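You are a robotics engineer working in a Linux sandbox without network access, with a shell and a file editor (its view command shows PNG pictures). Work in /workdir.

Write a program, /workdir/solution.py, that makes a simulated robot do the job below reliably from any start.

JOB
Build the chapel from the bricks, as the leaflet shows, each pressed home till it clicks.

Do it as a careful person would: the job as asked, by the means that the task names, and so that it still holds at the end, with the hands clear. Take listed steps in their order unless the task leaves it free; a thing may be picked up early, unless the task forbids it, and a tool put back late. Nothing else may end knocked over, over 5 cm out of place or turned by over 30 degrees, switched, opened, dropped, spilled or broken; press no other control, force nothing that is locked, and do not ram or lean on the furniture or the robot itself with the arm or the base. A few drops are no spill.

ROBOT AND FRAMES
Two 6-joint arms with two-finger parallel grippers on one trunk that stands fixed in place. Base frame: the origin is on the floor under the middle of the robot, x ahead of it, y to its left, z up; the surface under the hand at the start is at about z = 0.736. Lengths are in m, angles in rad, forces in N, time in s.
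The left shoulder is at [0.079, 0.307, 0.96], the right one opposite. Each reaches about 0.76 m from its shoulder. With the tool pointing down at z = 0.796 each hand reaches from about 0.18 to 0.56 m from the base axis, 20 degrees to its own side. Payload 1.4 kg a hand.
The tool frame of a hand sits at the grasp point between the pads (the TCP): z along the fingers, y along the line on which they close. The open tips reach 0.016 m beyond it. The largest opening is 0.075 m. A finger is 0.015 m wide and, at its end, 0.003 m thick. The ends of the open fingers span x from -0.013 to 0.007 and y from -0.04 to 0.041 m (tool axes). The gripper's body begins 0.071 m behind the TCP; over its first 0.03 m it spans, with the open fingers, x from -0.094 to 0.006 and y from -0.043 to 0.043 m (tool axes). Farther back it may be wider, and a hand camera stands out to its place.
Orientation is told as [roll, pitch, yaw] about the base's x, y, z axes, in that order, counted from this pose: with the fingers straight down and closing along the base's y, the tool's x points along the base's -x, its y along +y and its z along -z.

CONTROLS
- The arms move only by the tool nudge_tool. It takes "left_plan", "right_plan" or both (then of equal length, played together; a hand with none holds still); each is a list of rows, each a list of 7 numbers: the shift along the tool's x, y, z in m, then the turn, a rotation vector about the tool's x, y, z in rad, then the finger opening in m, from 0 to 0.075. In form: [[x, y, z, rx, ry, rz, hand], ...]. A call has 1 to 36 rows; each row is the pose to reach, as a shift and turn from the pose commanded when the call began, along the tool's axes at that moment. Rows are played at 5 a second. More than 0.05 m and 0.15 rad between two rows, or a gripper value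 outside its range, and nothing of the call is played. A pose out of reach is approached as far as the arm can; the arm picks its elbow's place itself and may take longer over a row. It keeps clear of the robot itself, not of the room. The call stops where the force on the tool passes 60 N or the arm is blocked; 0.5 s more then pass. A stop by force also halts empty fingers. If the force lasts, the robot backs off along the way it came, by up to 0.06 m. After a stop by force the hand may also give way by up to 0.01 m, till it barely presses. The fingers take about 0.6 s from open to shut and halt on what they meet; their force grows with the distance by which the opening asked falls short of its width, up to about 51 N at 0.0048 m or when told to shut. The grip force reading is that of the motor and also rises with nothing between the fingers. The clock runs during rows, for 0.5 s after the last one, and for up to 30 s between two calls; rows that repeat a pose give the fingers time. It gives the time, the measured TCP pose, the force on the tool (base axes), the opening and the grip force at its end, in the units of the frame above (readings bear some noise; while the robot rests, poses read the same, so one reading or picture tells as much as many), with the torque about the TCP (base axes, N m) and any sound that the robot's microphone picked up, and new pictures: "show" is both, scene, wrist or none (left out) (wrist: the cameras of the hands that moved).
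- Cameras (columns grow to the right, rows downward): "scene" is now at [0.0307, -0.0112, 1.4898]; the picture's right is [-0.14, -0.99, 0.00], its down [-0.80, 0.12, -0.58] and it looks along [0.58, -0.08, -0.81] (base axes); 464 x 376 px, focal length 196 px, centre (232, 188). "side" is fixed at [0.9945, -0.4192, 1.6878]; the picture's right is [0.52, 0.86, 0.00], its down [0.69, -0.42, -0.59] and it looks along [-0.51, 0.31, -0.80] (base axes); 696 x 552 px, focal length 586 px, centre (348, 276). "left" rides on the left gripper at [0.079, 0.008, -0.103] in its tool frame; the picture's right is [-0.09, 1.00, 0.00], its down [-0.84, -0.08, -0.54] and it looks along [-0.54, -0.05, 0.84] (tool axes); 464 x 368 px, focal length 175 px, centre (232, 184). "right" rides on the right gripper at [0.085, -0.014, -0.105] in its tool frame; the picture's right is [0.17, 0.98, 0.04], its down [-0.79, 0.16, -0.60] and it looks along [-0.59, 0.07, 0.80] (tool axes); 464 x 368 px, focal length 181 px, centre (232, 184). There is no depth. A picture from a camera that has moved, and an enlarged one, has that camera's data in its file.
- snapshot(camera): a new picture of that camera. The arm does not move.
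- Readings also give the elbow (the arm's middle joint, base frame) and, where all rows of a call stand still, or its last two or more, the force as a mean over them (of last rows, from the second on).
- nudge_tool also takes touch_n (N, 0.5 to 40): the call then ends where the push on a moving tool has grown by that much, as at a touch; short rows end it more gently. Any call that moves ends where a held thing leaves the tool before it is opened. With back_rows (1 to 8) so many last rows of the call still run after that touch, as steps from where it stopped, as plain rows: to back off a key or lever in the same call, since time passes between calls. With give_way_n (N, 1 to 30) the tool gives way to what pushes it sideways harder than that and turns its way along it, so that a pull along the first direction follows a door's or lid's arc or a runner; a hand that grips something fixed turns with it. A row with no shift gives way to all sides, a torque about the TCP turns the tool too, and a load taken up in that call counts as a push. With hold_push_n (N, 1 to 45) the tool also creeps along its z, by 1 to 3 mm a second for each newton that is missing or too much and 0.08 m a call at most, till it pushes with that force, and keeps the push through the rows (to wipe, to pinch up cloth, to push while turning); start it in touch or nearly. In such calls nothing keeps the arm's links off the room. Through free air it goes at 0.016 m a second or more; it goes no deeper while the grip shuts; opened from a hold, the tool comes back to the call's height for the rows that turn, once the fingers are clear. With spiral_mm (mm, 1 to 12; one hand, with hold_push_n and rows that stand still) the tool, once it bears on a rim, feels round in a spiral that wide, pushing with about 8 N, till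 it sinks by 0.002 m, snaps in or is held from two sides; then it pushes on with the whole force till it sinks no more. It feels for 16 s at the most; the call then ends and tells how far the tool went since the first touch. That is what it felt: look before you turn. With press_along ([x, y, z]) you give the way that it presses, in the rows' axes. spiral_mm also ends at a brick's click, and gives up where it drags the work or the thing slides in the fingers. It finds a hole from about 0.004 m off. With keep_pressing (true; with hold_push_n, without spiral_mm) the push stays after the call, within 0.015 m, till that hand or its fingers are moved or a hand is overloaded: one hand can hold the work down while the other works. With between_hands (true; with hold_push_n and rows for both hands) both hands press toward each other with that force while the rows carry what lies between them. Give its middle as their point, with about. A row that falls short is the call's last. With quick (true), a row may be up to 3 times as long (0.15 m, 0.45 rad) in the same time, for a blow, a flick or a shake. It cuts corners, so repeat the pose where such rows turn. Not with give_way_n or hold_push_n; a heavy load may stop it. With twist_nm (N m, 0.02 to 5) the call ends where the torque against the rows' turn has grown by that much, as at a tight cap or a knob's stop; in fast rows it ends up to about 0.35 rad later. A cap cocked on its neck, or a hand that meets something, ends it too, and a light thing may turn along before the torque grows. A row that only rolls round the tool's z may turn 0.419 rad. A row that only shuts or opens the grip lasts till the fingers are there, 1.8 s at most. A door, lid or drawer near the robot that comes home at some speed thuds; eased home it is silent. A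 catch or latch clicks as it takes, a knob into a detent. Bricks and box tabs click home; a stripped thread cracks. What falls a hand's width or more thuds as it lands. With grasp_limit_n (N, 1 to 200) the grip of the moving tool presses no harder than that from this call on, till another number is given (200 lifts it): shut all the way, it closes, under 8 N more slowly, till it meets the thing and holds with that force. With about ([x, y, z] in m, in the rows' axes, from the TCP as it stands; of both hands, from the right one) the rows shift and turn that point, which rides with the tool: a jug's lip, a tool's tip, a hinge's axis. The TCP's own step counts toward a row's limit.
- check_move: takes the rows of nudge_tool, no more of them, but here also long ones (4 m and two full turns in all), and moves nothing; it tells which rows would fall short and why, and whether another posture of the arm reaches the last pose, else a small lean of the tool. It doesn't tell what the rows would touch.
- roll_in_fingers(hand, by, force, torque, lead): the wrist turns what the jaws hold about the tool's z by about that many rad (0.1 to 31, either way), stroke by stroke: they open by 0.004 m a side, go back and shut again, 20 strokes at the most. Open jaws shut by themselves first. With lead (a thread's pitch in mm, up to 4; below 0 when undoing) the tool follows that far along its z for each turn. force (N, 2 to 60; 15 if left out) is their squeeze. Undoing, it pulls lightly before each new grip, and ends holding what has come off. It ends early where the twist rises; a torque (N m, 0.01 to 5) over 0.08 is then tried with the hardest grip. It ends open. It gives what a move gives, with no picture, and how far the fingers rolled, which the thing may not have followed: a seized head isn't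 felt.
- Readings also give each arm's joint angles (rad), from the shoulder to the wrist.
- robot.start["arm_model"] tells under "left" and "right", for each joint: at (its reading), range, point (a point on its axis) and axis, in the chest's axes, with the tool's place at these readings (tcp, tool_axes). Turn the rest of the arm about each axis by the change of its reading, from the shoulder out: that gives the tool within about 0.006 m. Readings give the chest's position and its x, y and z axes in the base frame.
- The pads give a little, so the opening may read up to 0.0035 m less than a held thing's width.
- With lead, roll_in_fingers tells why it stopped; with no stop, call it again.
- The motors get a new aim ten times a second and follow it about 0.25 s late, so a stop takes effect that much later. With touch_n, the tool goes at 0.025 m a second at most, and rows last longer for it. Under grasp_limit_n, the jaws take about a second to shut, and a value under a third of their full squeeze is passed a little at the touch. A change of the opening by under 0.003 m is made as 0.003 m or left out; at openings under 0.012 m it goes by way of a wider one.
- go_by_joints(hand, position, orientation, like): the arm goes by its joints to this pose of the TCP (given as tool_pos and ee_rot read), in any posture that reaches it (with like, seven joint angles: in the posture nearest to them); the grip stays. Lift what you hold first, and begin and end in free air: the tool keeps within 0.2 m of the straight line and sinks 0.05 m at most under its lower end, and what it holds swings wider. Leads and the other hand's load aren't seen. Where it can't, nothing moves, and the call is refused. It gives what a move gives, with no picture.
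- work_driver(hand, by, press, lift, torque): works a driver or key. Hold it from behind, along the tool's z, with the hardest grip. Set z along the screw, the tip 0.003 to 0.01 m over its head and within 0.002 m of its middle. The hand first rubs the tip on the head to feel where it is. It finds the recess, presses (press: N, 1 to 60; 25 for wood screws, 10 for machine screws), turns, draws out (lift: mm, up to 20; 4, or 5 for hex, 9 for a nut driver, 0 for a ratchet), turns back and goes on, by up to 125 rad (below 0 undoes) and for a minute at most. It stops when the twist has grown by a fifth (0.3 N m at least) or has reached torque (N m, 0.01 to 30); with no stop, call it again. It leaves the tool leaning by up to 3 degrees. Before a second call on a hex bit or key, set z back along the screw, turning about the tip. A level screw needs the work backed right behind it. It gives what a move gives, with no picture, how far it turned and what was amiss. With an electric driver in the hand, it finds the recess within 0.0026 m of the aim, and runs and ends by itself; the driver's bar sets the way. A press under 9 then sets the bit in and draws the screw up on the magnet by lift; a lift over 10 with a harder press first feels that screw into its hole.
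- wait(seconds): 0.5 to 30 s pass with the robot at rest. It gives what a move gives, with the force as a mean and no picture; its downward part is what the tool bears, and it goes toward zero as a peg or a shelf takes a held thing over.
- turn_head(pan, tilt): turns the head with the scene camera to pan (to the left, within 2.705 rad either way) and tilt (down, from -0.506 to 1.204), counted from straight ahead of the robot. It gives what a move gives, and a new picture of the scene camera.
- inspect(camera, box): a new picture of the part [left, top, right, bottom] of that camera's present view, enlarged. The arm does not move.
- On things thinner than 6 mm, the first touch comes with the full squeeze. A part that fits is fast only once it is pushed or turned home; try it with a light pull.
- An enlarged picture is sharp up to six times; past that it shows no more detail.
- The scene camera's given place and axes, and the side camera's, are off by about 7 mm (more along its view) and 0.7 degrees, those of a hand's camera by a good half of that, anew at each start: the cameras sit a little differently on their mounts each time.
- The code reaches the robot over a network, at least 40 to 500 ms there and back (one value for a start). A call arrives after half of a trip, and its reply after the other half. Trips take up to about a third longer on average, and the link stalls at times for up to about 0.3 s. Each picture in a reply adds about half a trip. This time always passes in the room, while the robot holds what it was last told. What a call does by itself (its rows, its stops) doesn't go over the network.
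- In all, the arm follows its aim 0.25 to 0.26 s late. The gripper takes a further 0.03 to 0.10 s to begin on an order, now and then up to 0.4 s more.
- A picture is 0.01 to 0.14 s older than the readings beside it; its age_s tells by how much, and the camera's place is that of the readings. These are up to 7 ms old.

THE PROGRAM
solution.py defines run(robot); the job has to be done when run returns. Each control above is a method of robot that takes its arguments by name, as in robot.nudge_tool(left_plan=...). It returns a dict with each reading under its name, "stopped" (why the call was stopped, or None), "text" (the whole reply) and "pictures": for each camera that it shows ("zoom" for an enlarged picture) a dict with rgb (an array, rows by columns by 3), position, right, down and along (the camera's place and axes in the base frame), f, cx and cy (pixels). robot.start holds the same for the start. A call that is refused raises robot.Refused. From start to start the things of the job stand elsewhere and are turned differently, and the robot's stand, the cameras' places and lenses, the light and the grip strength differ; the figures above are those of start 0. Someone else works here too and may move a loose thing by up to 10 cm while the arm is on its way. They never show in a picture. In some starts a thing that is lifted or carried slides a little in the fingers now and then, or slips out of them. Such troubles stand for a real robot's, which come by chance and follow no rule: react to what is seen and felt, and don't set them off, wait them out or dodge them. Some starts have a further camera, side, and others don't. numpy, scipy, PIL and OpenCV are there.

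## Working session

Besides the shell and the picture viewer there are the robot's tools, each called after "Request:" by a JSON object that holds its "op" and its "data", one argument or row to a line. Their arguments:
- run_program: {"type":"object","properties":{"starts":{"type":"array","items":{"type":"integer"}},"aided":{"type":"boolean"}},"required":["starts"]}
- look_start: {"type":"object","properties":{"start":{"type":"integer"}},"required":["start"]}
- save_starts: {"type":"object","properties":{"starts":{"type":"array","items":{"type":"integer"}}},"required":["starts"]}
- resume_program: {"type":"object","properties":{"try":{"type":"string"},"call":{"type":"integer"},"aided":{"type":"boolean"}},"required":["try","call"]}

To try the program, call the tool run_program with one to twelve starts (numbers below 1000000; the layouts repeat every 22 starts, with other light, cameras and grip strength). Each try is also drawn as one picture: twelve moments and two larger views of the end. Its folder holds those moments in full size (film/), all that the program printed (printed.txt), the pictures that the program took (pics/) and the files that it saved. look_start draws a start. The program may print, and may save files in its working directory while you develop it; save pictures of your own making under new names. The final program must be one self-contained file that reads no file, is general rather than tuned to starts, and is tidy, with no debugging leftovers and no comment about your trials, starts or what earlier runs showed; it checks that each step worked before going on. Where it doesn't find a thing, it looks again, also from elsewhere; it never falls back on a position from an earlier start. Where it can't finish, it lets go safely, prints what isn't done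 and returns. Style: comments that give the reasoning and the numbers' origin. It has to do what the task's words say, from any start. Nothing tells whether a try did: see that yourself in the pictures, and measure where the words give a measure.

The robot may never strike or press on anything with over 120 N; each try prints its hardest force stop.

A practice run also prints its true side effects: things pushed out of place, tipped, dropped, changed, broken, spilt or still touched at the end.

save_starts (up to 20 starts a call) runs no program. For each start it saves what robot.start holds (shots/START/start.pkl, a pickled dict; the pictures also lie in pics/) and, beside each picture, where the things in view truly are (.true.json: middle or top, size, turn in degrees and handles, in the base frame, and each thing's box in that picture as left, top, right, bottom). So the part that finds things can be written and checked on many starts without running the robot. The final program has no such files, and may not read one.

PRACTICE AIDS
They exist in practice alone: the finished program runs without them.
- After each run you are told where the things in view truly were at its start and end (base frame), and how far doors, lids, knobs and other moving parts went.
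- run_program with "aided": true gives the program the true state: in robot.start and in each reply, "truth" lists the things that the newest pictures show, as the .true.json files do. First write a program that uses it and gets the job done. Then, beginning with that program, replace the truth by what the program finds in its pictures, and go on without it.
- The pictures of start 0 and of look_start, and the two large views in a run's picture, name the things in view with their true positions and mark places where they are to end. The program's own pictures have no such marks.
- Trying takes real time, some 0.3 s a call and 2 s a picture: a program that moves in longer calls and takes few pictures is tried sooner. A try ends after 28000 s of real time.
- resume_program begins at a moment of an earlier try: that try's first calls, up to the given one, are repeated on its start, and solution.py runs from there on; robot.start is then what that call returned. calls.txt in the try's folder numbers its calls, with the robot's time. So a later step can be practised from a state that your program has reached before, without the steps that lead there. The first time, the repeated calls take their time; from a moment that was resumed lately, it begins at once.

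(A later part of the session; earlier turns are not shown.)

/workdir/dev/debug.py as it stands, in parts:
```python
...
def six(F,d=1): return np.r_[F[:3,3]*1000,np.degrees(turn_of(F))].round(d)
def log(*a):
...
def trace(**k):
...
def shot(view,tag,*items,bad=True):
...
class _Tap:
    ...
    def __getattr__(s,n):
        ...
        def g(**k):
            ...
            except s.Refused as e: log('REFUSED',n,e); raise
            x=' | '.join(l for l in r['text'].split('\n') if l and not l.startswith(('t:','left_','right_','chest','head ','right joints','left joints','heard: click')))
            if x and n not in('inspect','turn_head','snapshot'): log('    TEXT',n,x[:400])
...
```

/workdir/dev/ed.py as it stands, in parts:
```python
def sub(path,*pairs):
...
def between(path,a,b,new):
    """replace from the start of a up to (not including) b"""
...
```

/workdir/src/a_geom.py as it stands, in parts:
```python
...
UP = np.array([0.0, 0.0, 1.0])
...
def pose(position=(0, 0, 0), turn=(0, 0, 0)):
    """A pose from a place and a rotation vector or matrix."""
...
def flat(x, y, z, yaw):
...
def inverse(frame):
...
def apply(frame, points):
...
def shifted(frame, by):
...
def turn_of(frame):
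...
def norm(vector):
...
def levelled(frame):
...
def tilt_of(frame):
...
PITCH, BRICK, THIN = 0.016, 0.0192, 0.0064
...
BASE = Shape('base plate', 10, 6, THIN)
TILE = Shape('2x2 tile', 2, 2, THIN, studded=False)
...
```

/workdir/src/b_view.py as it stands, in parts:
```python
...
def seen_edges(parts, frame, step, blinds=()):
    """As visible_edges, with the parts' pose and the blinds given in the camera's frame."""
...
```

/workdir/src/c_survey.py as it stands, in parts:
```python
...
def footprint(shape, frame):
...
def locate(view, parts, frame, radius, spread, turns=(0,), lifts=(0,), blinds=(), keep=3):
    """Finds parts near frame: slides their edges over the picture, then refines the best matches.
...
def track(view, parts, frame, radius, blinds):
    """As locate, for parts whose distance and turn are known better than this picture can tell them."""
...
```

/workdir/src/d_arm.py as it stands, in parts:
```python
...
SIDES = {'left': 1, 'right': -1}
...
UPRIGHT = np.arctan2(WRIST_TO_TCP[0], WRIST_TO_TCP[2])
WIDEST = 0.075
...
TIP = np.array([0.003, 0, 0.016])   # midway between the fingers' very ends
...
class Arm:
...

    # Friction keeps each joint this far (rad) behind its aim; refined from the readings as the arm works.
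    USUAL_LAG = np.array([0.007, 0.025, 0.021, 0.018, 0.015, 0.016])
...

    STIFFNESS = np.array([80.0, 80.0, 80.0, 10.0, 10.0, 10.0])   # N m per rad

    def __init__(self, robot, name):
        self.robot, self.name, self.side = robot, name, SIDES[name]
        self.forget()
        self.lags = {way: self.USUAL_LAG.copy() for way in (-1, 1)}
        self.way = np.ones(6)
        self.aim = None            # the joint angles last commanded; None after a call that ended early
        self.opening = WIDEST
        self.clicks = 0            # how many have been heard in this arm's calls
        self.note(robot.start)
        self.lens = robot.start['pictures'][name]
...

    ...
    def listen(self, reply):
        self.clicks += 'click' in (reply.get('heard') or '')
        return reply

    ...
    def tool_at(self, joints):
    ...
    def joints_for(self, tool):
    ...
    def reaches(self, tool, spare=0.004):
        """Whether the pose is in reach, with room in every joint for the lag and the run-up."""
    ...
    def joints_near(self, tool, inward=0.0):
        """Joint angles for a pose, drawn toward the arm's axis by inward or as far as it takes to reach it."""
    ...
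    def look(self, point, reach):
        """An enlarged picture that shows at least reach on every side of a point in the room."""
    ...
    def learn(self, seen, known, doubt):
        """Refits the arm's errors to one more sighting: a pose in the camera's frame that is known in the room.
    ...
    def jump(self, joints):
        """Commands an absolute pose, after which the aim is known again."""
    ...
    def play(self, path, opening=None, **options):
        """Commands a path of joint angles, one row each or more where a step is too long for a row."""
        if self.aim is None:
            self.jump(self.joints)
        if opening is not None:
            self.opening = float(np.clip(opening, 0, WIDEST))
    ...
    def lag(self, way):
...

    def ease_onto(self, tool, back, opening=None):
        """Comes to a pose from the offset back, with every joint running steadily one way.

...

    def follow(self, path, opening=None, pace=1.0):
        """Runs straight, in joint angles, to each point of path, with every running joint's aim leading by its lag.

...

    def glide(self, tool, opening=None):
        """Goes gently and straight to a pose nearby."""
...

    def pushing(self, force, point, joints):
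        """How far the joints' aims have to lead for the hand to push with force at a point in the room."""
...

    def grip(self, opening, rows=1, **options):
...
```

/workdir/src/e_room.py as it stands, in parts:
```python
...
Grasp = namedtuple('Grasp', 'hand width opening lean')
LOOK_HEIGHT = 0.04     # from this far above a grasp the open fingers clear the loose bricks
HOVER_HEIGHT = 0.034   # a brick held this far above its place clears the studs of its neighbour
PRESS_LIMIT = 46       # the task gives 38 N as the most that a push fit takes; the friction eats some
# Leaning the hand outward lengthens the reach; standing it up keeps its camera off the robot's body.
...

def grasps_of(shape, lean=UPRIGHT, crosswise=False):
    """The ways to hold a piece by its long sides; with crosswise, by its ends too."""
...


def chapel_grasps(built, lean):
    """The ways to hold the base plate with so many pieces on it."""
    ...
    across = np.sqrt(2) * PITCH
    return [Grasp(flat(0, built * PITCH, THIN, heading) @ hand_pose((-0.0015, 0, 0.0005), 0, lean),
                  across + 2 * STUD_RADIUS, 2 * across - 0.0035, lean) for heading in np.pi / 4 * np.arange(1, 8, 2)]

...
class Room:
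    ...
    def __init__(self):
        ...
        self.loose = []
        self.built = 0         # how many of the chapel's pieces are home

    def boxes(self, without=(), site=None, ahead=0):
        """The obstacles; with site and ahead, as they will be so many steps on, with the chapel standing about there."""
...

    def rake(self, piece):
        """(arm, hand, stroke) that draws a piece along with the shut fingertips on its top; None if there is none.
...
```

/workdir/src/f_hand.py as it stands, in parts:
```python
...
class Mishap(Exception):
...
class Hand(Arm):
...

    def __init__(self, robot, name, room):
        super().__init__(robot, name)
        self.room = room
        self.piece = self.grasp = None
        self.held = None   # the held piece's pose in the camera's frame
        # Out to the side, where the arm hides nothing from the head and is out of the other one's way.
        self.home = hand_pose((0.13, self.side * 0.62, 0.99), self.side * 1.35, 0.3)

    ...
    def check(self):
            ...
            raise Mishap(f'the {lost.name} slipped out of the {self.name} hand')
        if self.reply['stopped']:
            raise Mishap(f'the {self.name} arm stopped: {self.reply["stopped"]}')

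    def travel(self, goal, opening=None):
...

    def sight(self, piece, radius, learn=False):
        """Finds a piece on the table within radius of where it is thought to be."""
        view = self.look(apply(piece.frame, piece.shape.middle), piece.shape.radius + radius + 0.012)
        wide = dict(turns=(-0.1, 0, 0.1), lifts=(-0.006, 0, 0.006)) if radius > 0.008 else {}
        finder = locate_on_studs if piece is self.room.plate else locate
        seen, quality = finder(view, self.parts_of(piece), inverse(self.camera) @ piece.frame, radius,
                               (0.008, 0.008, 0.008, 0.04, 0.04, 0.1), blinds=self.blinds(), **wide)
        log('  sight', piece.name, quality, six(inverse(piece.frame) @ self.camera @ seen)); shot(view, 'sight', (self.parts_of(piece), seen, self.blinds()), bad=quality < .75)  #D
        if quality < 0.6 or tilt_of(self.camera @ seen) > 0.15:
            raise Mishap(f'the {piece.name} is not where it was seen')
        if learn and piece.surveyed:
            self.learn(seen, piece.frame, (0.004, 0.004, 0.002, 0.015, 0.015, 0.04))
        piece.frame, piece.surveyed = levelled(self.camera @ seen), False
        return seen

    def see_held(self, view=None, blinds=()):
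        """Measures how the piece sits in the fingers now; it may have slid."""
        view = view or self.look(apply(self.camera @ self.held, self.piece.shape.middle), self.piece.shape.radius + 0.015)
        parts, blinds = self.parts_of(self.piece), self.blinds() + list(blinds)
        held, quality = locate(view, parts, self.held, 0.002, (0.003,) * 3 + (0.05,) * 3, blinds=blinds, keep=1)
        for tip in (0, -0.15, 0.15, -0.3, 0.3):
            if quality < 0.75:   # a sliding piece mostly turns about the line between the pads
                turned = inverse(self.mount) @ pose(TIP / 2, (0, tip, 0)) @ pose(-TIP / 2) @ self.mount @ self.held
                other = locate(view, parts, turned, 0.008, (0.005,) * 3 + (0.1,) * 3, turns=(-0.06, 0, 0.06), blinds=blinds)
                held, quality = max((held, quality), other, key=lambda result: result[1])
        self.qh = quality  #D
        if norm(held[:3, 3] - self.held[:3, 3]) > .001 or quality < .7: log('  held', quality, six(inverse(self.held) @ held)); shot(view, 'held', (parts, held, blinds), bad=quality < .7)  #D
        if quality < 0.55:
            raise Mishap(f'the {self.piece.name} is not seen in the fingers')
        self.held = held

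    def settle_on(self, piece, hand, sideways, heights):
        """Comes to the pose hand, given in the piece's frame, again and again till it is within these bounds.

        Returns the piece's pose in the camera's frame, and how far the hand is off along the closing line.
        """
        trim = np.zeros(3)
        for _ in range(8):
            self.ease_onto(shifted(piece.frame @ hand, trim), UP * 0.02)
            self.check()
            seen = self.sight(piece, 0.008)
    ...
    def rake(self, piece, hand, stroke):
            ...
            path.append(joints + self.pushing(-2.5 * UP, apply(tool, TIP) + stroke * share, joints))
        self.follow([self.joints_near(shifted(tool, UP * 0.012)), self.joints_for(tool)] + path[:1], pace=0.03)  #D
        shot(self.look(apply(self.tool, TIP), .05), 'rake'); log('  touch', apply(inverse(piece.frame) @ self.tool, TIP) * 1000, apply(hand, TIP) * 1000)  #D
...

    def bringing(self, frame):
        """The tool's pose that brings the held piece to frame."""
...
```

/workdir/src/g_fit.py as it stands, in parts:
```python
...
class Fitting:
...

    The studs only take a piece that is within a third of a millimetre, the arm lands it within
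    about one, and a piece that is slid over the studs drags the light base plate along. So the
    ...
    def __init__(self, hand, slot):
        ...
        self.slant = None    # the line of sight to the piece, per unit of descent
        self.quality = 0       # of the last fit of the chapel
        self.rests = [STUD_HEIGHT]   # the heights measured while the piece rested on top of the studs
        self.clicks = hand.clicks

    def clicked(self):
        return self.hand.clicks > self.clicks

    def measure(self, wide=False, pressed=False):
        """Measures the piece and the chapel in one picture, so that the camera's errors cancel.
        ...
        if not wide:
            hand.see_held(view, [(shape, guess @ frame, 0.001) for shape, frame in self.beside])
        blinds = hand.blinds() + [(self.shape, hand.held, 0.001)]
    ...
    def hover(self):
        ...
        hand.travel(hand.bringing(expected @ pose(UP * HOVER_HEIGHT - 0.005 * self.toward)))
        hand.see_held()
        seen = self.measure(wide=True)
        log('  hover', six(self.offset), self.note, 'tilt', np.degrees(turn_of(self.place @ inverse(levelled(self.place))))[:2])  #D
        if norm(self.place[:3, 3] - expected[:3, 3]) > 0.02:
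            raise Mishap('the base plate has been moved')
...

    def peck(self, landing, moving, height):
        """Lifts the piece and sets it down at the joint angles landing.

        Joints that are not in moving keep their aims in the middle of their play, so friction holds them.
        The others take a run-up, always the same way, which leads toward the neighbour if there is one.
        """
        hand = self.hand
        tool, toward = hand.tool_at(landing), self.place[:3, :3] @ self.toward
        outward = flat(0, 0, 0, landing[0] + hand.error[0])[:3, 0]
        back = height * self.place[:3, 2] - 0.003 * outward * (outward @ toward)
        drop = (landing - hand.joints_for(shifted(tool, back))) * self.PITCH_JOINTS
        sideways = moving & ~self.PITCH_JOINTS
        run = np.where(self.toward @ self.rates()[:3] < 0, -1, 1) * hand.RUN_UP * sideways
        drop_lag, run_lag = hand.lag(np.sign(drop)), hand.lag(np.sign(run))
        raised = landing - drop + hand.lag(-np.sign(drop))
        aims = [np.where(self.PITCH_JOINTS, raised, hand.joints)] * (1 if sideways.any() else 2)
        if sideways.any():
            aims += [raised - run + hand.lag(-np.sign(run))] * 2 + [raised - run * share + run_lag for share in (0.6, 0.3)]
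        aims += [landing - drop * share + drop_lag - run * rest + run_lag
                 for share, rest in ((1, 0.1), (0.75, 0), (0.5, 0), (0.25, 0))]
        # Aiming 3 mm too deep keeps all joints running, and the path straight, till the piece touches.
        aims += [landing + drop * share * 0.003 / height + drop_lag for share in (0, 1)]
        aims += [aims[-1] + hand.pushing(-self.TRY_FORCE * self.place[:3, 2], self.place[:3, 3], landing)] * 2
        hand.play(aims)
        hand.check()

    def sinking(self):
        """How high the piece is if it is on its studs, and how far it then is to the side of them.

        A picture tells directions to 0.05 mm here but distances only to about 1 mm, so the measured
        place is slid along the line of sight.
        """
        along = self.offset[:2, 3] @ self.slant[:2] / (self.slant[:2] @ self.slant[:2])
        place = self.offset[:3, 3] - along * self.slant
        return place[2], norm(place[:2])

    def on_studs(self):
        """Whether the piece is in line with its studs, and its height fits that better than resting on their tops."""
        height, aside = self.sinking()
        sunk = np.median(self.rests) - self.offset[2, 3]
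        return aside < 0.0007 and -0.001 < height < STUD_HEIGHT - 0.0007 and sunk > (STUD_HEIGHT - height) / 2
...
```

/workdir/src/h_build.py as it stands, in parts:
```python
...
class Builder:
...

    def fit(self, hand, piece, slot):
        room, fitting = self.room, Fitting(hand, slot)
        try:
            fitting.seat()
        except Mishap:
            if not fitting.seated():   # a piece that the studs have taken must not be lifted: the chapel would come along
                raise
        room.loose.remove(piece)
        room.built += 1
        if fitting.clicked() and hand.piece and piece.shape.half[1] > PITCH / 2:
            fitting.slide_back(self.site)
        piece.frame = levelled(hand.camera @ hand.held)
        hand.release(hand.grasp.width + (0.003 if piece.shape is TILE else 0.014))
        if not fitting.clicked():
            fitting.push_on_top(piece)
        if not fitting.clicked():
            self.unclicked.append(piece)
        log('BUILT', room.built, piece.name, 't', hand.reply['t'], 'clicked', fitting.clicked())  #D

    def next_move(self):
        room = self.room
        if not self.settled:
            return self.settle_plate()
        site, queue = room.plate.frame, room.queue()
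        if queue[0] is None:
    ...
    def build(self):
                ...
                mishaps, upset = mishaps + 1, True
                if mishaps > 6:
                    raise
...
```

View /workdir/tmp/a.png

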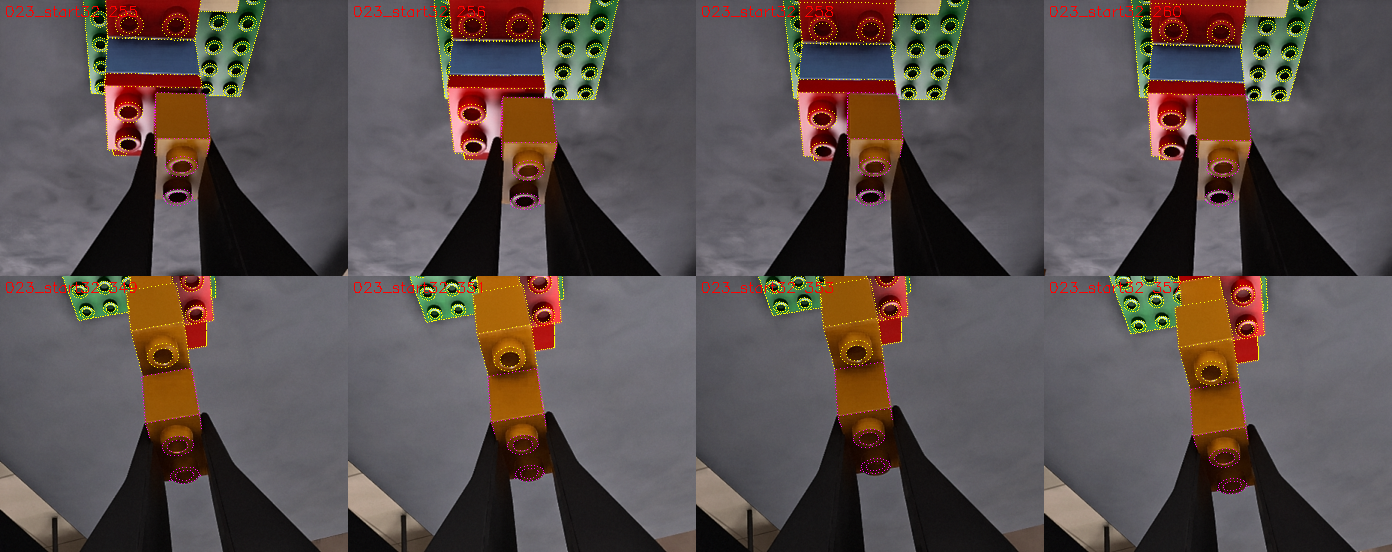

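```bash
cd /workdir; cp -r src tmp/src_023; cat > tmp/e2.py <<'E'
import sys; sys.path.insert(0,'dev')
from ed import *
A='src/d_arm.py'
between(A,"    # Friction keeps each joint","    STIFFNESS",'''    # Friction keeps each joint this far (rad) behind its aim, by the way it runs; refined from the readings.
    USUAL_LAGS = {-1: np.array([8, 32, 19, 18, 17, 15]) / 1000, 1: np.array([8, 26, 18, 18, 17, 15]) / 1000}
    # A joint has to run at least this far for its lag to be the same every time.
    RUN_UP = np.array([0.012, 0.025, 0.025, 0.025, 0.025, 0.025])
    LIFTING = np.array([0, 1, 1, 1, 0, 0], bool)   # the joints that move the tool straight up and down
''')
sub(A,'''        self.lags = {way: self.USUAL_LAG.copy() for way in (-1, 1)}
        self.way = np.ones(6)
''','''        self.lags = {way: lags.copy() for way, lags in self.USUAL_LAGS.items()}
''','''        self.clicks = 0            # how many have been heard in this arm's calls
''','','''    def __init__(self, robot, name):
        self.robot, self.name, self.side = robot, name, SIDES[name]
''','''    def __init__(self, robot, name, room):
        self.robot, self.name, self.side, self.room = robot, name, SIDES[name], room
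''','''        self.clicks += 'click' in (reply.get('heard') or '')
''','''        """A brick clicks as it goes home and pops as it comes loose."""
        heard = reply.get('heard') or ''
        if heard: log('    heard', repr(heard))  #D
        self.room.clicks_due = max(self.room.clicks_due + heard.count('pop') - heard.count('click'), 0)
''')
between(A,"    def ease_onto(","    def follow(",'''    def descent(self, landing, back, ways=1, moving=True):
        """Aims that lift the tool and bring it down to the joint angles landing from the offset back.

        Each joint ends by running steadily one way, so it trails its aim by the same angle each time, which
        is added to the aims. That repeats to within a millimetre, where small corrections in place would
        stick and jump. The sideways joints take their run-up first, in the directions ways; those that
        are not in moving keep their aims in the middle of their play, so friction holds them.
        Also returns each joint's run.
        """
        drop = (landing - self.joints_near(shifted(self.tool_at(landing), back))) * self.LIFTING
        across = ways * self.RUN_UP * (moving & ~self.LIFTING)
        drop_lag, across_lag = self.lag(np.sign(drop)), self.lag(np.sign(across))
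        raised = landing - drop + self.lag(-np.sign(drop))
        aims = [np.where(self.LIFTING, raised, self.joints)] * 2
        if across.any():
            aims += [raised - across + self.lag(-np.sign(across))] * 2
            aims += [raised - across * share + across_lag for share in (0.6, 0.3)]
        aims += [landing - drop * share + drop_lag - across * rest + across_lag
                 for share, rest in ((1, 0.1), (0.75, 0), (0.5, 0), (0.25, 0))]
        return aims, drop + across

    def ease_onto(self, tool):
        """Comes down to a pose in free air, and learns the lags from where the joints stop."""
        landing = self.joints_near(tool)
        aims, run = self.descent(landing, UP * 0.016)
        way = np.sign(run)
        self.play(aims + [landing - run * self.LIFTING * share + self.lag(way) for share in (0.1, 0, 0)])
        if self.aim is not None:
            trailing = (self.aim - self.joints) * way
            for sign, lags in self.lags.items():
                # A joint that is far off its usual lag has been held up by something else than friction.
                telling = (run * sign > 0.01) & (np.abs(trailing / self.USUAL_LAGS[sign] - 1) < 0.6)
                lags += 0.3 * (trailing - lags) * telling

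    def sink(self, by):
        """Goes on down after ease_onto. No joint turns round, so the lags stay as they are."""
        drop = (self.joints_near(shifted(self.tool, -UP * by)) - self.joints) * self.LIFTING
        self.play([self.aim + drop * share for share in (0.3, 0.6, 0.85, 1, 1)])

''')
R='src/e_room.py'
between(R,"def grasps_of(","def chapel_grasps",'''def tip_overhang(lean):
    """How far the fingers' lowest corner lies below TIP, as found by touching the table."""
    return 0.004 * abs(np.sin(lean)) + 0.0007 * np.cos(lean)


def grasps_of(shape, lean=UPRIGHT, crosswise=False):
    """The ways to hold an upright piece by its long sides; with crosswise, by its ends too."""
    grasps = []
    for quarter in range(4):
        length, width = shape.half[::-1] if quarter % 2 else shape.half
        if width <= length or crosswise:
            # On a brick the fingers stay above the studs beside its place; on a thin piece, just off the ground.
            thin = shape.height == THIN or shape.sloped and quarter % 2
            lowest = 0.0013 if thin else 0.0058 if shape.sloped or lean > UPRIGHT else 0.0075
            middle = (0.003 if shape.sloped and not thin else 0, 0, lowest + tip_overhang(lean))
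            reach = -0.002 if lean < 0.7 else min(0.010 - length, 0.0)   # at full stretch, take the near end
            hand = flat(*middle, quarter * np.pi / 2) @ hand_pose((reach, 0, 0), 0, lean)
            grasps.append(Grasp(hand, 2 * width, min(2 * width + 0.02, WIDEST), lean))
    return grasps


''')
sub(R,'''    return [Grasp(flat(0, built * PITCH, THIN, heading) @ hand_pose((-0.0015, 0, 0.0005), 0, lean),
''','''    # Each fingertip comes down on the plate midway between four studs; leaning shifts its outline back.
    tip = (0.005 * lean - 0.0026, 0, tip_overhang(lean) - 0.001)
    return [Grasp(flat(0, built * PITCH, THIN, heading) @ hand_pose(tip, 0, lean),
''','''        self.built = 0         # how many of the chapel's pieces are home
''','''        self.built = 0         # how many of the chapel's pieces are home
        self.clicks_due = 0    # how many pieces on their studs have yet to click
''','PRESS_LIMIT = 46       # the task gives 38 N as the most that a push fit takes; the friction eats some',
'PRESS_LIMIT = 52       # a push fit takes up to 38 N and the friction eats up to 15 N; calls stop at 60 N')
H='src/f_hand.py'
sub(H,'''        super().__init__(robot, name)
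        self.room = room
''','''        super().__init__(robot, name, room)
''','''        self.held = None   # the held piece's pose in the camera's frame
''','''        self.held = None       # the held piece's pose in the camera's frame
        self.measured = None   # that pose, and how well it fitted, when it was last measured in full
''')
between(H,"    def sight(","    def rake(",'''    def sight(self, piece, radius, learn=False):
        """Finds a piece within radius of where it is thought to be."""
        view = self.look(apply(piece.frame, piece.shape.middle), piece.shape.radius + radius + 0.012)
        parts, guess, spread = self.parts_of(piece), inverse(self.camera) @ piece.frame, (0.008, 0.008, 0.004, 0.02, 0.02, 0.1)
        eye = inverse(guess)[:3, 3]
        if radius > 0.008:
            seen, quality = (locate_on_studs if piece is self.room.plate else locate)(
                view, parts, guess, radius, spread, blinds=self.blinds(), turns=(-0.1, 0, 0.1), lifts=(-0.006, 0, 0.006))
        elif eye[2] > 0.5 * norm(eye):
            seen, quality = locate(view, parts, guess, radius, spread, blinds=self.blinds(), keep=2)
        else:   # seen flatter than 30 degrees, a piece shows too little of its top to tell its distance
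            seen, quality = track(view, parts, guess, radius, self.blinds())
        log('  sight', piece.name, quality, six(inverse(piece.frame) @ self.camera @ seen)); shot(view, 'sight', (parts, seen, self.blinds()))  #D
        if quality < (0.68 if radius > 0.008 else 0.5) or tilt_of(self.camera @ seen) > 0.15:
            raise Mishap(f'the {piece.name} is not where it was seen')
        if learn and piece.surveyed:
            self.learn(seen, piece.frame, (0.004, 0.004, 0.002, 0.015, 0.015, 0.04))
        piece.frame, piece.surveyed = levelled(self.camera @ seen), False

    def look_at_held(self):
        return self.look(apply(self.camera @ self.held, self.piece.shape.middle), self.piece.shape.radius + 0.015)

    def measure_held(self, view):
        """Measures how the piece sits in the fingers. It can only slide in the pads' plane and turn in it."""
        pads, blinds = inverse(self.mount) @ pose(TIP / 2), self.blinds()
        own = inverse(pads) @ self.held
        parts = [(shape, own @ frame) for shape, frame in self.parts_of(self.piece)]

        def support(fit):
            return view.support(seen_edges(parts, fit[0], 0.0012, blinds), fit[0])

        best = locate(view, parts, pads, 0.003, (0.002, 0.002, 0.002, 0.003, 0.006, 0.003), blinds=blinds, keep=1)
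        if best[1] < 0.8:
            turns = (-0.06, 0, 0.06) if self.piece is self.room.plate else (0,)   # round studs can roll between the pads
            slid = max((locate(view, parts, pads @ pose(turn=(0, tip, 0)), 0.008, (0.005, 0.002, 0.005, 0.003, 0.1, 0.003),
                               turns, blinds=blinds) for tip in np.linspace(-0.36, 0.36, 7)), key=support)
            if slid[1] > best[1] + 0.05 and support(slid) > support(best):
                best = slid
        log('  held', best[1], six(inverse(pads) @ best[0])); shot(view, 'held', (parts, best[0], blinds))  #D
        if best[1] < 0.55:
            raise Mishap(f'the {self.piece.name} is not seen in the fingers')
        self.held = best[0] @ own
        self.measured = self.held, best[1]

    def has_slid(self, view, blinds=()):
        """Follows the piece's outline, which is steadier than measuring anew, and tells if that is not enough."""
        self.held, quality = track(view, self.parts_of(self.piece), self.held, 0.0016, self.blinds() + list(blinds))
        self.qh = quality  #D
        return norm((self.held - self.measured[0])[:3, 3]) > 0.0007 or quality < 0.75 * self.measured[1]

    def see_held(self):
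        view = self.look_at_held()
        if self.has_slid(view):
            log('  SLID', self.qh, self.measured[1], six(inverse(self.measured[0]) @ self.held))  #D
            self.held = self.measured[0]
            self.measure_held(view)

    def settle_on(self, piece, hand, lengthwise, sideways):
        """Comes to the pose hand, given in the piece's frame, to within these bounds.

        It tries 7 mm higher up, which is clear of any studs, and only then goes on down.
        """
        trim = UP * 0.007
        for attempt in range(10):
            self.ease_onto(shifted(piece.frame @ hand, trim))
            self.check()
            self.sight(piece, 0.006)
            miss = apply(self.tool, TIP) - apply(piece.frame @ hand, TIP)
            trim = trim - (miss - UP * 0.007) * max(0.6 / (attempt + 1), 0.3)
            across = miss @ self.tool[:3, 1]
            along = norm((miss - across * self.tool[:3, 1])[:2])
            log('  miss', along * 1000, across * 1000, miss[2] * 1000)  #D
            if along < lengthwise and abs(across) < sideways and miss[2] > 0:
                self.sink(miss[2])
                return self.check()
        raise Mishap(f'the {self.name} hand does not settle on the {piece.name}')

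    def take(self, piece, grasp):
        """Picks a piece up. False if a close look shows that it has to be held some other way."""
        log('take', self.name, piece.name, piece.frame[:2, 3] * 1000, 'lean', np.degrees(grasp.lean), 't', self.reply['t'])  #D
        self.travel(shifted(piece.frame @ grasp.hand, UP * LOOK_HEIGHT), grasp.opening)
        self.sight(piece, 0.02, learn=True)
        if not can_take(self, piece.frame, grasp, self.room.boxes([piece])):
            return False
        lengthwise = 0.0015 if piece is self.room.plate else 0.003 if grasp.lean == UPRIGHT else 0.005
        self.settle_on(piece, grasp.hand, lengthwise, 0.2 * (grasp.opening - grasp.width) + 0.0005)
        off = inverse(self.tool) @ piece.frame @ grasp.hand
        self.grip(0, 3)
        self.piece, self.grasp = piece, grasp
        # Shutting squares the piece up between the pads.
        self.held = inverse(self.mount) @ pose(off[:3, 3] * (1, 0, 1), turn_of(off) * (0, 1, 0)) @ inverse(grasp.hand)
        self.measured = self.held, 1
        log('  width', self.width * 1000, six(off))  #D
        self.check()
        self.rise()
        self.check()
        self.measure_held(self.look_at_held())
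        return True

''')
sub(H,"+ path[:1], pace=0.03)  #D","+ path[:1], pace=0.03)",
'''        if self.reply['stopped']:
            raise Mishap(f'the {self.name} arm stopped: {self.reply["stopped"]}')
''','''        if self.aim is None:
            raise Mishap(f'the {self.name} arm stopped short: {self.reply["stopped"]}')
''')
G='src/g_fit.py'
between(G,"    The studs only take","    def __init__",'''    The studs only take a piece that is within half a millimetre, the arm lands it within about
    one, and a piece that is slid over the studs drags the light base plate along. So the piece
    is set down lightly, measured, lifted and set down anew, till it sinks onto the studs.
    """

    TRIES = 40
    TRY_FORCE = 8        # sinks a piece that has found its studs by a millimetre or more
    LIFT = 0.01          # between tries; the piece then stays below the top of a neighbour
    # The pictures show a piece 4.6 mm above its place on top of the studs, 3.2 mm on their lead-in, 0.3 mm when home.
    ON_TOPS, ENTERED, HOME = 0.0046, 0.0039, 0.0019
    # The measure is least sure along the line of sight, so later tries are spread out that way.
    SEARCH = np.array([0, 0, 0, 0, 0, 0, 0.6, -0.6, 0, 1.2, -1.2]) / 1000
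    SPREAD = (0.005, 0.005, 0.002, 0.03, 0.03, 0.05)

''')
between(G,"        self.quality = 0  ","    def measure(",'''        self.quality = 0     # of the last fit of the chapel
        self.rests = []      # the heights measured while the piece rested on top of the studs
        self.slid = False    # whether it has moved in the fingers since then

''')
sub(G,"            hand.see_held(view, [(shape","            self.slid = hand.has_slid(view, [(shape",
'''        hand.see_held()
        seen = self.measure(wide=True)
''','''        hand.see_held()
        self.rests, self.slid = [], False
        seen = self.measure(wide=True)
''')
between(G,"    def pushing(",None,'''    def peck(self, landing, moving, height):
        """Lifts the piece and sets it down at the joint angles landing, coming toward the neighbour if there is one."""
        hand, toward = self.hand, self.place[:3, :3] @ self.toward
        outward = flat(0, 0, 0, landing[0] + hand.error[0])[:3, 0]
        back = height * self.place[:3, 2] - 0.003 * outward * (outward @ toward)
        aims, run = hand.descent(landing, back, np.where(self.toward @ self.rates()[:3] < 0, -1, 1), moving)
        # Aiming 3 mm too deep keeps the lifting joints running, and the path straight, till the piece touches.
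        drop = run * hand.LIFTING
        aims += [landing + drop * deeper / height + hand.lag(np.sign(drop)) for deeper in (0, 0.003)]
        aims += [aims[-1] + hand.pushing(-self.TRY_FORCE * UP, self.place[:3, 3], landing)] * 2
        self.room.clicks_due = max(self.room.clicks_due, 1)   # any click so far was another piece's
        hand.play(aims)
        hand.check()

    def at_height(self, height):
        """Where the line of sight to the piece passes this height above the place.

        A picture tells directions to 0.05 mm here, but distances only to about 1 mm.
        """
        return self.offset[:3, 3] + self.slant * (self.offset[2, 3] - height)

    def position(self):
        """Where the piece is. The error in distance is the same in each picture, and shows when it rests on the studs."""
        return self.at_height(self.offset[2, 3] + self.ON_TOPS - np.median(self.rests or self.ON_TOPS))

    def position_if_entered(self):
        """The point of the line of sight that is most nearly over the place."""
        along = self.offset[:2, 3] @ self.slant[:2] / (self.slant[:2] @ self.slant[:2])
        return self.offset[:3, 3] - along * self.slant

    def may_have_entered(self):
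        point = self.position_if_entered()
        return norm(point[:2]) < 0.0009 and -0.0015 < point[2] < self.ON_TOPS + 0.0005

    def has_entered(self):
        point = self.position()
        return self.may_have_entered() and point[2] < self.ENTERED and norm(point[:2]) < 0.0025

    def is_home(self):
        return self.has_entered() and (self.position()[2] + self.position_if_entered()[2]) / 2 < self.HOME

    def press(self):
        """Presses harder and harder till the piece is seen to be home and has clicked. True if the studs have it."""
        hand, pressed = self.hand, self.TRY_FORCE
        for force in (15, 24, 34, 44, PRESS_LIMIT):
            hand.bear_down(self.place[:3, 3], ((pressed + force) / 2, force, force))
            pressed, stopped = force, hand.aim is None
            self.measure(pressed=True)
            self.room.clicks_due = max(self.room.clicks_due, not self.is_home())
            log('  press', force, six(self.offset, 2), self.position() * 1000, self.position_if_entered()[2] * 1000, self.note, hand.reply[hand.name + '_wrist_force'], self.room.clicks_due)  #D
            trace(kind='press', step=self.room.built, arm=hand.name, force=force, offset=self.offset, slant=self.slant, due=self.room.clicks_due, p=self.position(), e=self.position_if_entered())  #D
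            if not self.room.clicks_due or stopped or force > 15 and not self.has_entered():
                break
            if norm((hand.held - hand.measured[0])[:3, 3]) > 0.002:   # the grip passes on no more than this
                break
        hand.ease_off(self.place[:3, 3], pressed)
        self.measure(pressed=True)
        log('  relaxed', six(self.offset, 2), self.position() * 1000, self.note)  #D
        return self.is_home() or self.has_entered() and self.comes_along()

    def comes_along(self):
        """Lifts the hand a little and looks if the chapel stays behind. If not, it is put back."""
        hand, down, place = self.hand, self.hand.tool, self.place
        hand.rise(0.013)
        try:
            self.measure(wide=True)
            log('  lift test', six(inverse(place) @ self.place), self.note)  #D
            if self.place[2, 3] < place[2, 3] + 0.006 and tilt_of(self.place) < 0.03:
                return False
        except Mishap:
            pass
        hand.glide(down)
        self.place = place
        return True

    def seat(self):
        """Ends with the piece in the fingers and on its studs, and home unless that takes more than the grip."""
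        hand, trim, counts, miss = self.hand, np.zeros(6), np.zeros(6), None
        for attempt in range(self.TRIES):
            if not hand.reaches(hand.bringing(self.place @ pose(UP * self.LIFT))):
                raise Mishap('the chapel has shifted out of reach')
            if miss is None or self.slid:
                # Down past the neighbour, well clear of it, and off to the side, to see the piece on top of the studs.
                self.hover()
                aside = (inverse(self.place) @ hand.tool)[:3, 1].round()
                aim = UP * self.ON_TOPS - 0.004 * self.toward + 0.003 * aside * (aside @ self.toward == 0)
                moving, miss = np.ones(6, bool), None
                self.peck(hand.joints_for(hand.bringing(self.place @ pose(aim))), moving, 0.027)
            else:
                aim = UP * self.ON_TOPS + self.SEARCH[attempt % len(self.SEARCH)] * self.slant * (1, 1, 0)
                for joints in ((1, 2, 3), (0, 1, 2, 3), (0, 1, 2, 3, 5), range(6)):   # the fewer move, the less it scatters
                    moving = np.isin(np.arange(6), joints)
                    turns, left = self.correction(miss - (*aim, 0, 0, 0), moving)
                    if left < 1:
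                        break
                self.peck(hand.joints + turns + trim * moving, moving, self.LIFT)
            self.measure()
            resting = abs(self.position()[2] - self.ON_TOPS) < (0.001 if len(self.rests) > 2 else 0.0025)
            if resting and not self.may_have_entered() and self.at_height(self.ON_TOPS) @ self.toward < 0.0001:
                self.rests.append(self.offset[2, 3])
            trace(kind='peck', step=self.room.built, arm=hand.name, n=attempt, moving=moving, offset=self.offset, slant=self.slant, toward=self.toward, place=self.place, p=self.position(), e=self.position_if_entered(), due=self.room.clicks_due)  #D
            log('  peck', attempt, ''.join(str(k + 1) for k in np.flatnonzero(moving)).ljust(6), six(self.offset, 2), self.position() * 1000, self.note, 'SLID' * int(self.slid))  #D
            if self.has_entered() or norm(self.position()[:2]) < 0.0007:
                if self.press():
                    return
                resting = False
            first, miss = miss is None, np.concatenate([self.position(), turn_of(self.offset)])
            if norm(miss[:3] - aim) > 0.012:   # it has caught on something
                miss = None
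            elif resting and not first:
                # What the landings miss by, on average, is a fault of the lags and is trimmed away.
                counts += moving
                fault = np.clip(miss - (*aim, 0, 0, 0), -np.repeat([0.003, 0.03], 3), np.repeat([0.003, 0.03], 3))
                fault *= (1, 1, 0, moving[4], moving[4], moving[5])
                trim += np.maximum(1 / (counts + 1.5), 0.2) * self.correction(fault, moving)[0]
        raise Mishap(f'the {hand.piece.name} does not go onto its studs')

    def slide_back(self, site):
        """Each try drags the base plate a little. The hand that still holds the new piece slides it back to site."""
        hand, plate = self.hand, self.room.plate
        tool = levelled(site @ inverse(plate.frame)) @ hand.tool
        tool[2, 3] = hand.tool[2, 3]
        strayed = norm(footprint(BASE, site) - footprint(BASE, plate.frame)).max()
        if 0.012 < strayed < 0.06 and hand.reaches(tool) and not self.room.in_the_way(site, 0.004):
            log('  slide back', strayed * 1000)  #D
            hand.follow([hand.joints_for(tool)], pace=0.02)
            self.place = hand.camera @ hand.held
            self.measure(pressed=True)

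    def let_go(self):
        """Opens the fingers. Beside the tile there is barely room for that: opened too far, they jam between the studs."""
        hand = self.hand
        hand.piece = None
        for spare in (0.002, 0.004, 0.0008, 0.006) if self.shape is TILE else (0.014, 0.014, 0.02):
            hand.play([hand.joints] * 4, hand.grasp.width + spare)
            log('  opened', spare * 1000, hand.width * 1000)  #D
            if not self.comes_along():
                break
            if self.shape is TILE:   # the fingers make no change of under 3 mm
                hand.grip(0, 3)
        hand.rise(0.03)
''')
sub(H,"    def bringing(",'''    def bear_down(self, point, forces):
        """Presses straight down at a point with these forces, one a row. The big joints' friction is added."""
        leads = [self.pushing(-force * UP, point, self.joints) for force in forces]
        self.play([self.joints + lead + self.lag(np.sign(lead)) * (0, 1, 1, 0, 0, 0) for lead in leads])

    def ease_off(self, point, force):
        self.bear_down(point, np.multiply((0.6, 0.3, 0.05, 0), force) if self.aim is not None else (0,))

    def press_on_top(self, piece, grasp):
        """Presses on a built piece with the shut fingertips, till no click is due. They pass on no twist."""
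        shape = piece.shape
        point = shape.studs.mean(axis=0) if len(shape.studs) else UP * shape.top
        hand = shifted(grasp.hand, point - apply(grasp.hand, TIP))
        self.travel(shifted(piece.frame @ hand, UP * 0.025))
        self.grip(0, 3)
        self.sight(piece, 0.008)
        self.settle_on(piece, hand, 0.002, 0.0015)
        for force in (8, 20, 32, 43, PRESS_LIMIT):
            self.bear_down(apply(piece.frame, point), (force - 7, force - 3, force, force))
            log('  top', force, self.reply[self.name + '_wrist_force'], self.room.clicks_due, apply(inverse(piece.frame) @ self.tool, TIP) * 1000); shot(self.look(apply(self.tool, TIP), .05), 'top')  #D
            if not self.room.clicks_due or self.aim is None:
                break
        self.ease_off(apply(piece.frame, point), force)
        self.rise()

    def bringing(''')
B='src/h_build.py'
between(B,"    def fit(","    def next_move",'''    def fit(self, hand, piece, slot):
        room, fitting = self.room, Fitting(hand, slot)
        try:
            fitting.seat()
            if not room.clicks_due and piece.shape.half[1] > PITCH / 2:
                fitting.slide_back(self.site)
        except Mishap as trouble:
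            log('  trouble', trouble)  #D
            # A piece that the studs have taken must not be carried off: the chapel would come along.
            if not (hand.piece and fitting.offset is not None and fitting.offset[2, 3] < 0.02 and fitting.comes_along()):
                room.clicks_due = 0
                raise
        fitting.let_go()
        room.loose.remove(piece)
        room.built += 1
        piece.frame = levelled(fitting.place)
        if room.clicks_due:
            hand.press_on_top(piece, hand.grasp)
        log('BUILT', room.built, piece.name, 't', hand.reply['t'], 'due', room.clicks_due)  #D
        if room.clicks_due:
            self.unclicked.append(piece)
            room.clicks_due = 0

''')
sub(B,"mishaps > 6","mishaps > 10")
E
python3 tmp/e2.py && sed -i "s/,'heard: click')))/,'heard','stops so far')))/" dev/debug.py && python3 dev/make.py && cat dev/sim.py
```

```text
2133 lines
"""offline run of the planner with perfect execution plus noise"""
import sys,time; sys.path.insert(0,'/workdir/dev')
from lib import *
import lib
lib.log=lambda *a:None; lib.six=lambda F,d=1:0; lib.dump=lambda b:None
M=pickle.load(open('/workdir/tmp/maps.pkl','rb')); SHP={s.name:s for s in SMALL_SHAPES}
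class R: start=pickle.load(open('/workdir/shots/0/start.pkl','rb')); Refused=KeyError
def trial(n,seed,shove=False):
    rng=np.random.default_rng(seed*100+n); m=M[n]; b=Builder(R); room=b.room; ev=[]
    G=flat(*rng.normal(0,.005,2),0,rng.normal(0,.008))
    room.outline=m['outline']; room.leaflet=[(G@f,h) for f,h in m['leaflet']]; room.plate=Piece(BASE,'green',G@m['plate']); room.loose=[Piece(SHP[s],c,G@f) for s,c,f in m['found']]
    jit=lambda s=1: flat(*rng.normal(0,.003*s,2),0,rng.normal(0,.03*s))
    def survey():
        b.only(None)
        if room.built==0 and room.plate.frame[1,0]>0: room.plate.frame=room.plate.frame@flat(0,0,0,np.pi)
    b.survey=survey
    for h in b.hands:
        h.error=rng.normal(0,1,9)*[.008,.01,.012,.035,.02,.025,.006,.006,.008]; h.joints=h.joints_for(h.home); h.reply=dict(stopped=None,t=0)
        def mk(h):
            def follow(path,opening=None,pace=1):
                h.joints=path[-1]
                if opening is not None: h.width=opening
            def take(piece,grasp):
                h.travel(shifted(piece.frame@grasp.hand,UP*LOOK_HEIGHT),grasp.opening); piece.frame=piece.frame@jit(.5)
                if not can_take(h,piece.frame,grasp,room.boxes([piece])): ev.append('n'); return False
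                h.piece,h.grasp,h.width=piece,grasp,grasp.width; h.held=inverse(grasp.hand@h.mount); return True
            def set_down(frame):
                h.travel(h.bringing(shifted(frame,UP*LOOK_HEIGHT))); ev.append('P' if h.piece is room.plate else 'd'); h.piece.frame=frame@jit(); h.piece=None
            def rake(piece,hand,stroke):
                h.travel(shifted(piece.frame@hand,UP*.025),0); piece.frame=shifted(piece.frame,stroke); h.joints=h.joints_for(shifted(piece.frame@hand,UP*.03)); piece.frame=piece.frame@jit(3); ev.append('R')
            h.follow,h.take,h.set_down,h.rake=follow,take,set_down,rake
        mk(h)
    def fit(h,piece,slot):
        h.travel(h.bringing(room.plate.frame@slot@pose(UP*HOVER_HEIGHT))); room.loose.remove(piece); room.built+=1; h.piece=None; ev.append(h.name[0])
        room.plate.frame=room.plate.frame@jit(1.3)
        if norm(footprint(BASE,b.site)-footprint(BASE,room.plate.frame)).max()>.012 and room.built<15: room.plate.frame=b.site@jit(.7)
        h.joints=h.joints_near(shifted(room.plate.frame@slot@h.grasp.hand,UP*LOOK_HEIGHT)); h.width=h.grasp.width+.014
    b.fit=fit; survey(); t=time.time(); when=rng.integers(25) if shove else -1; fails=[]
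    for k in range(90):
        if room.built==len(CHAPEL) or len(fails)>3: break
        if k==when:
            p=room.plate if rng.random()<.4 else room.queue()[rng.integers(len(room.queue()))]
            for _ in range(50):
                a=rng.uniform(0,6.3); F=shifted(p.frame,rng.uniform(.04,.1)*np.array([np.cos(a),np.sin(a),0]))
                if room.boxes([p]).gap(carried(F,underside(p.shape)))>.008 and cv2.pointPolygonTest(room.outline,tuple(F[:2,3]),True)>.06: p.frame=F; ev.append('!' if p is room.plate else '?'); b.recover(); break
        try: b.next_move()
        except Mishap as e:
            fails.append(str(e)); ev.append('X')
            try: b.recover()
            except Mishap as e: fails.append('rec '+str(e))
    return b,''.join(ev),fails,time.time()-t
if __name__=='__main__':
    shove=sys.argv[1]=='s'
    for seed in eval(sys.argv[2]):
        for n in eval(sys.argv[3]):
            b,ev,fails,t=trial(n,seed,shove)
            if fails or b.room.built<18 or len(sys.argv)>4: print(n,seed,b.room.built,ev,set(fails) or '','%.0fs'%t,flush=True)
```

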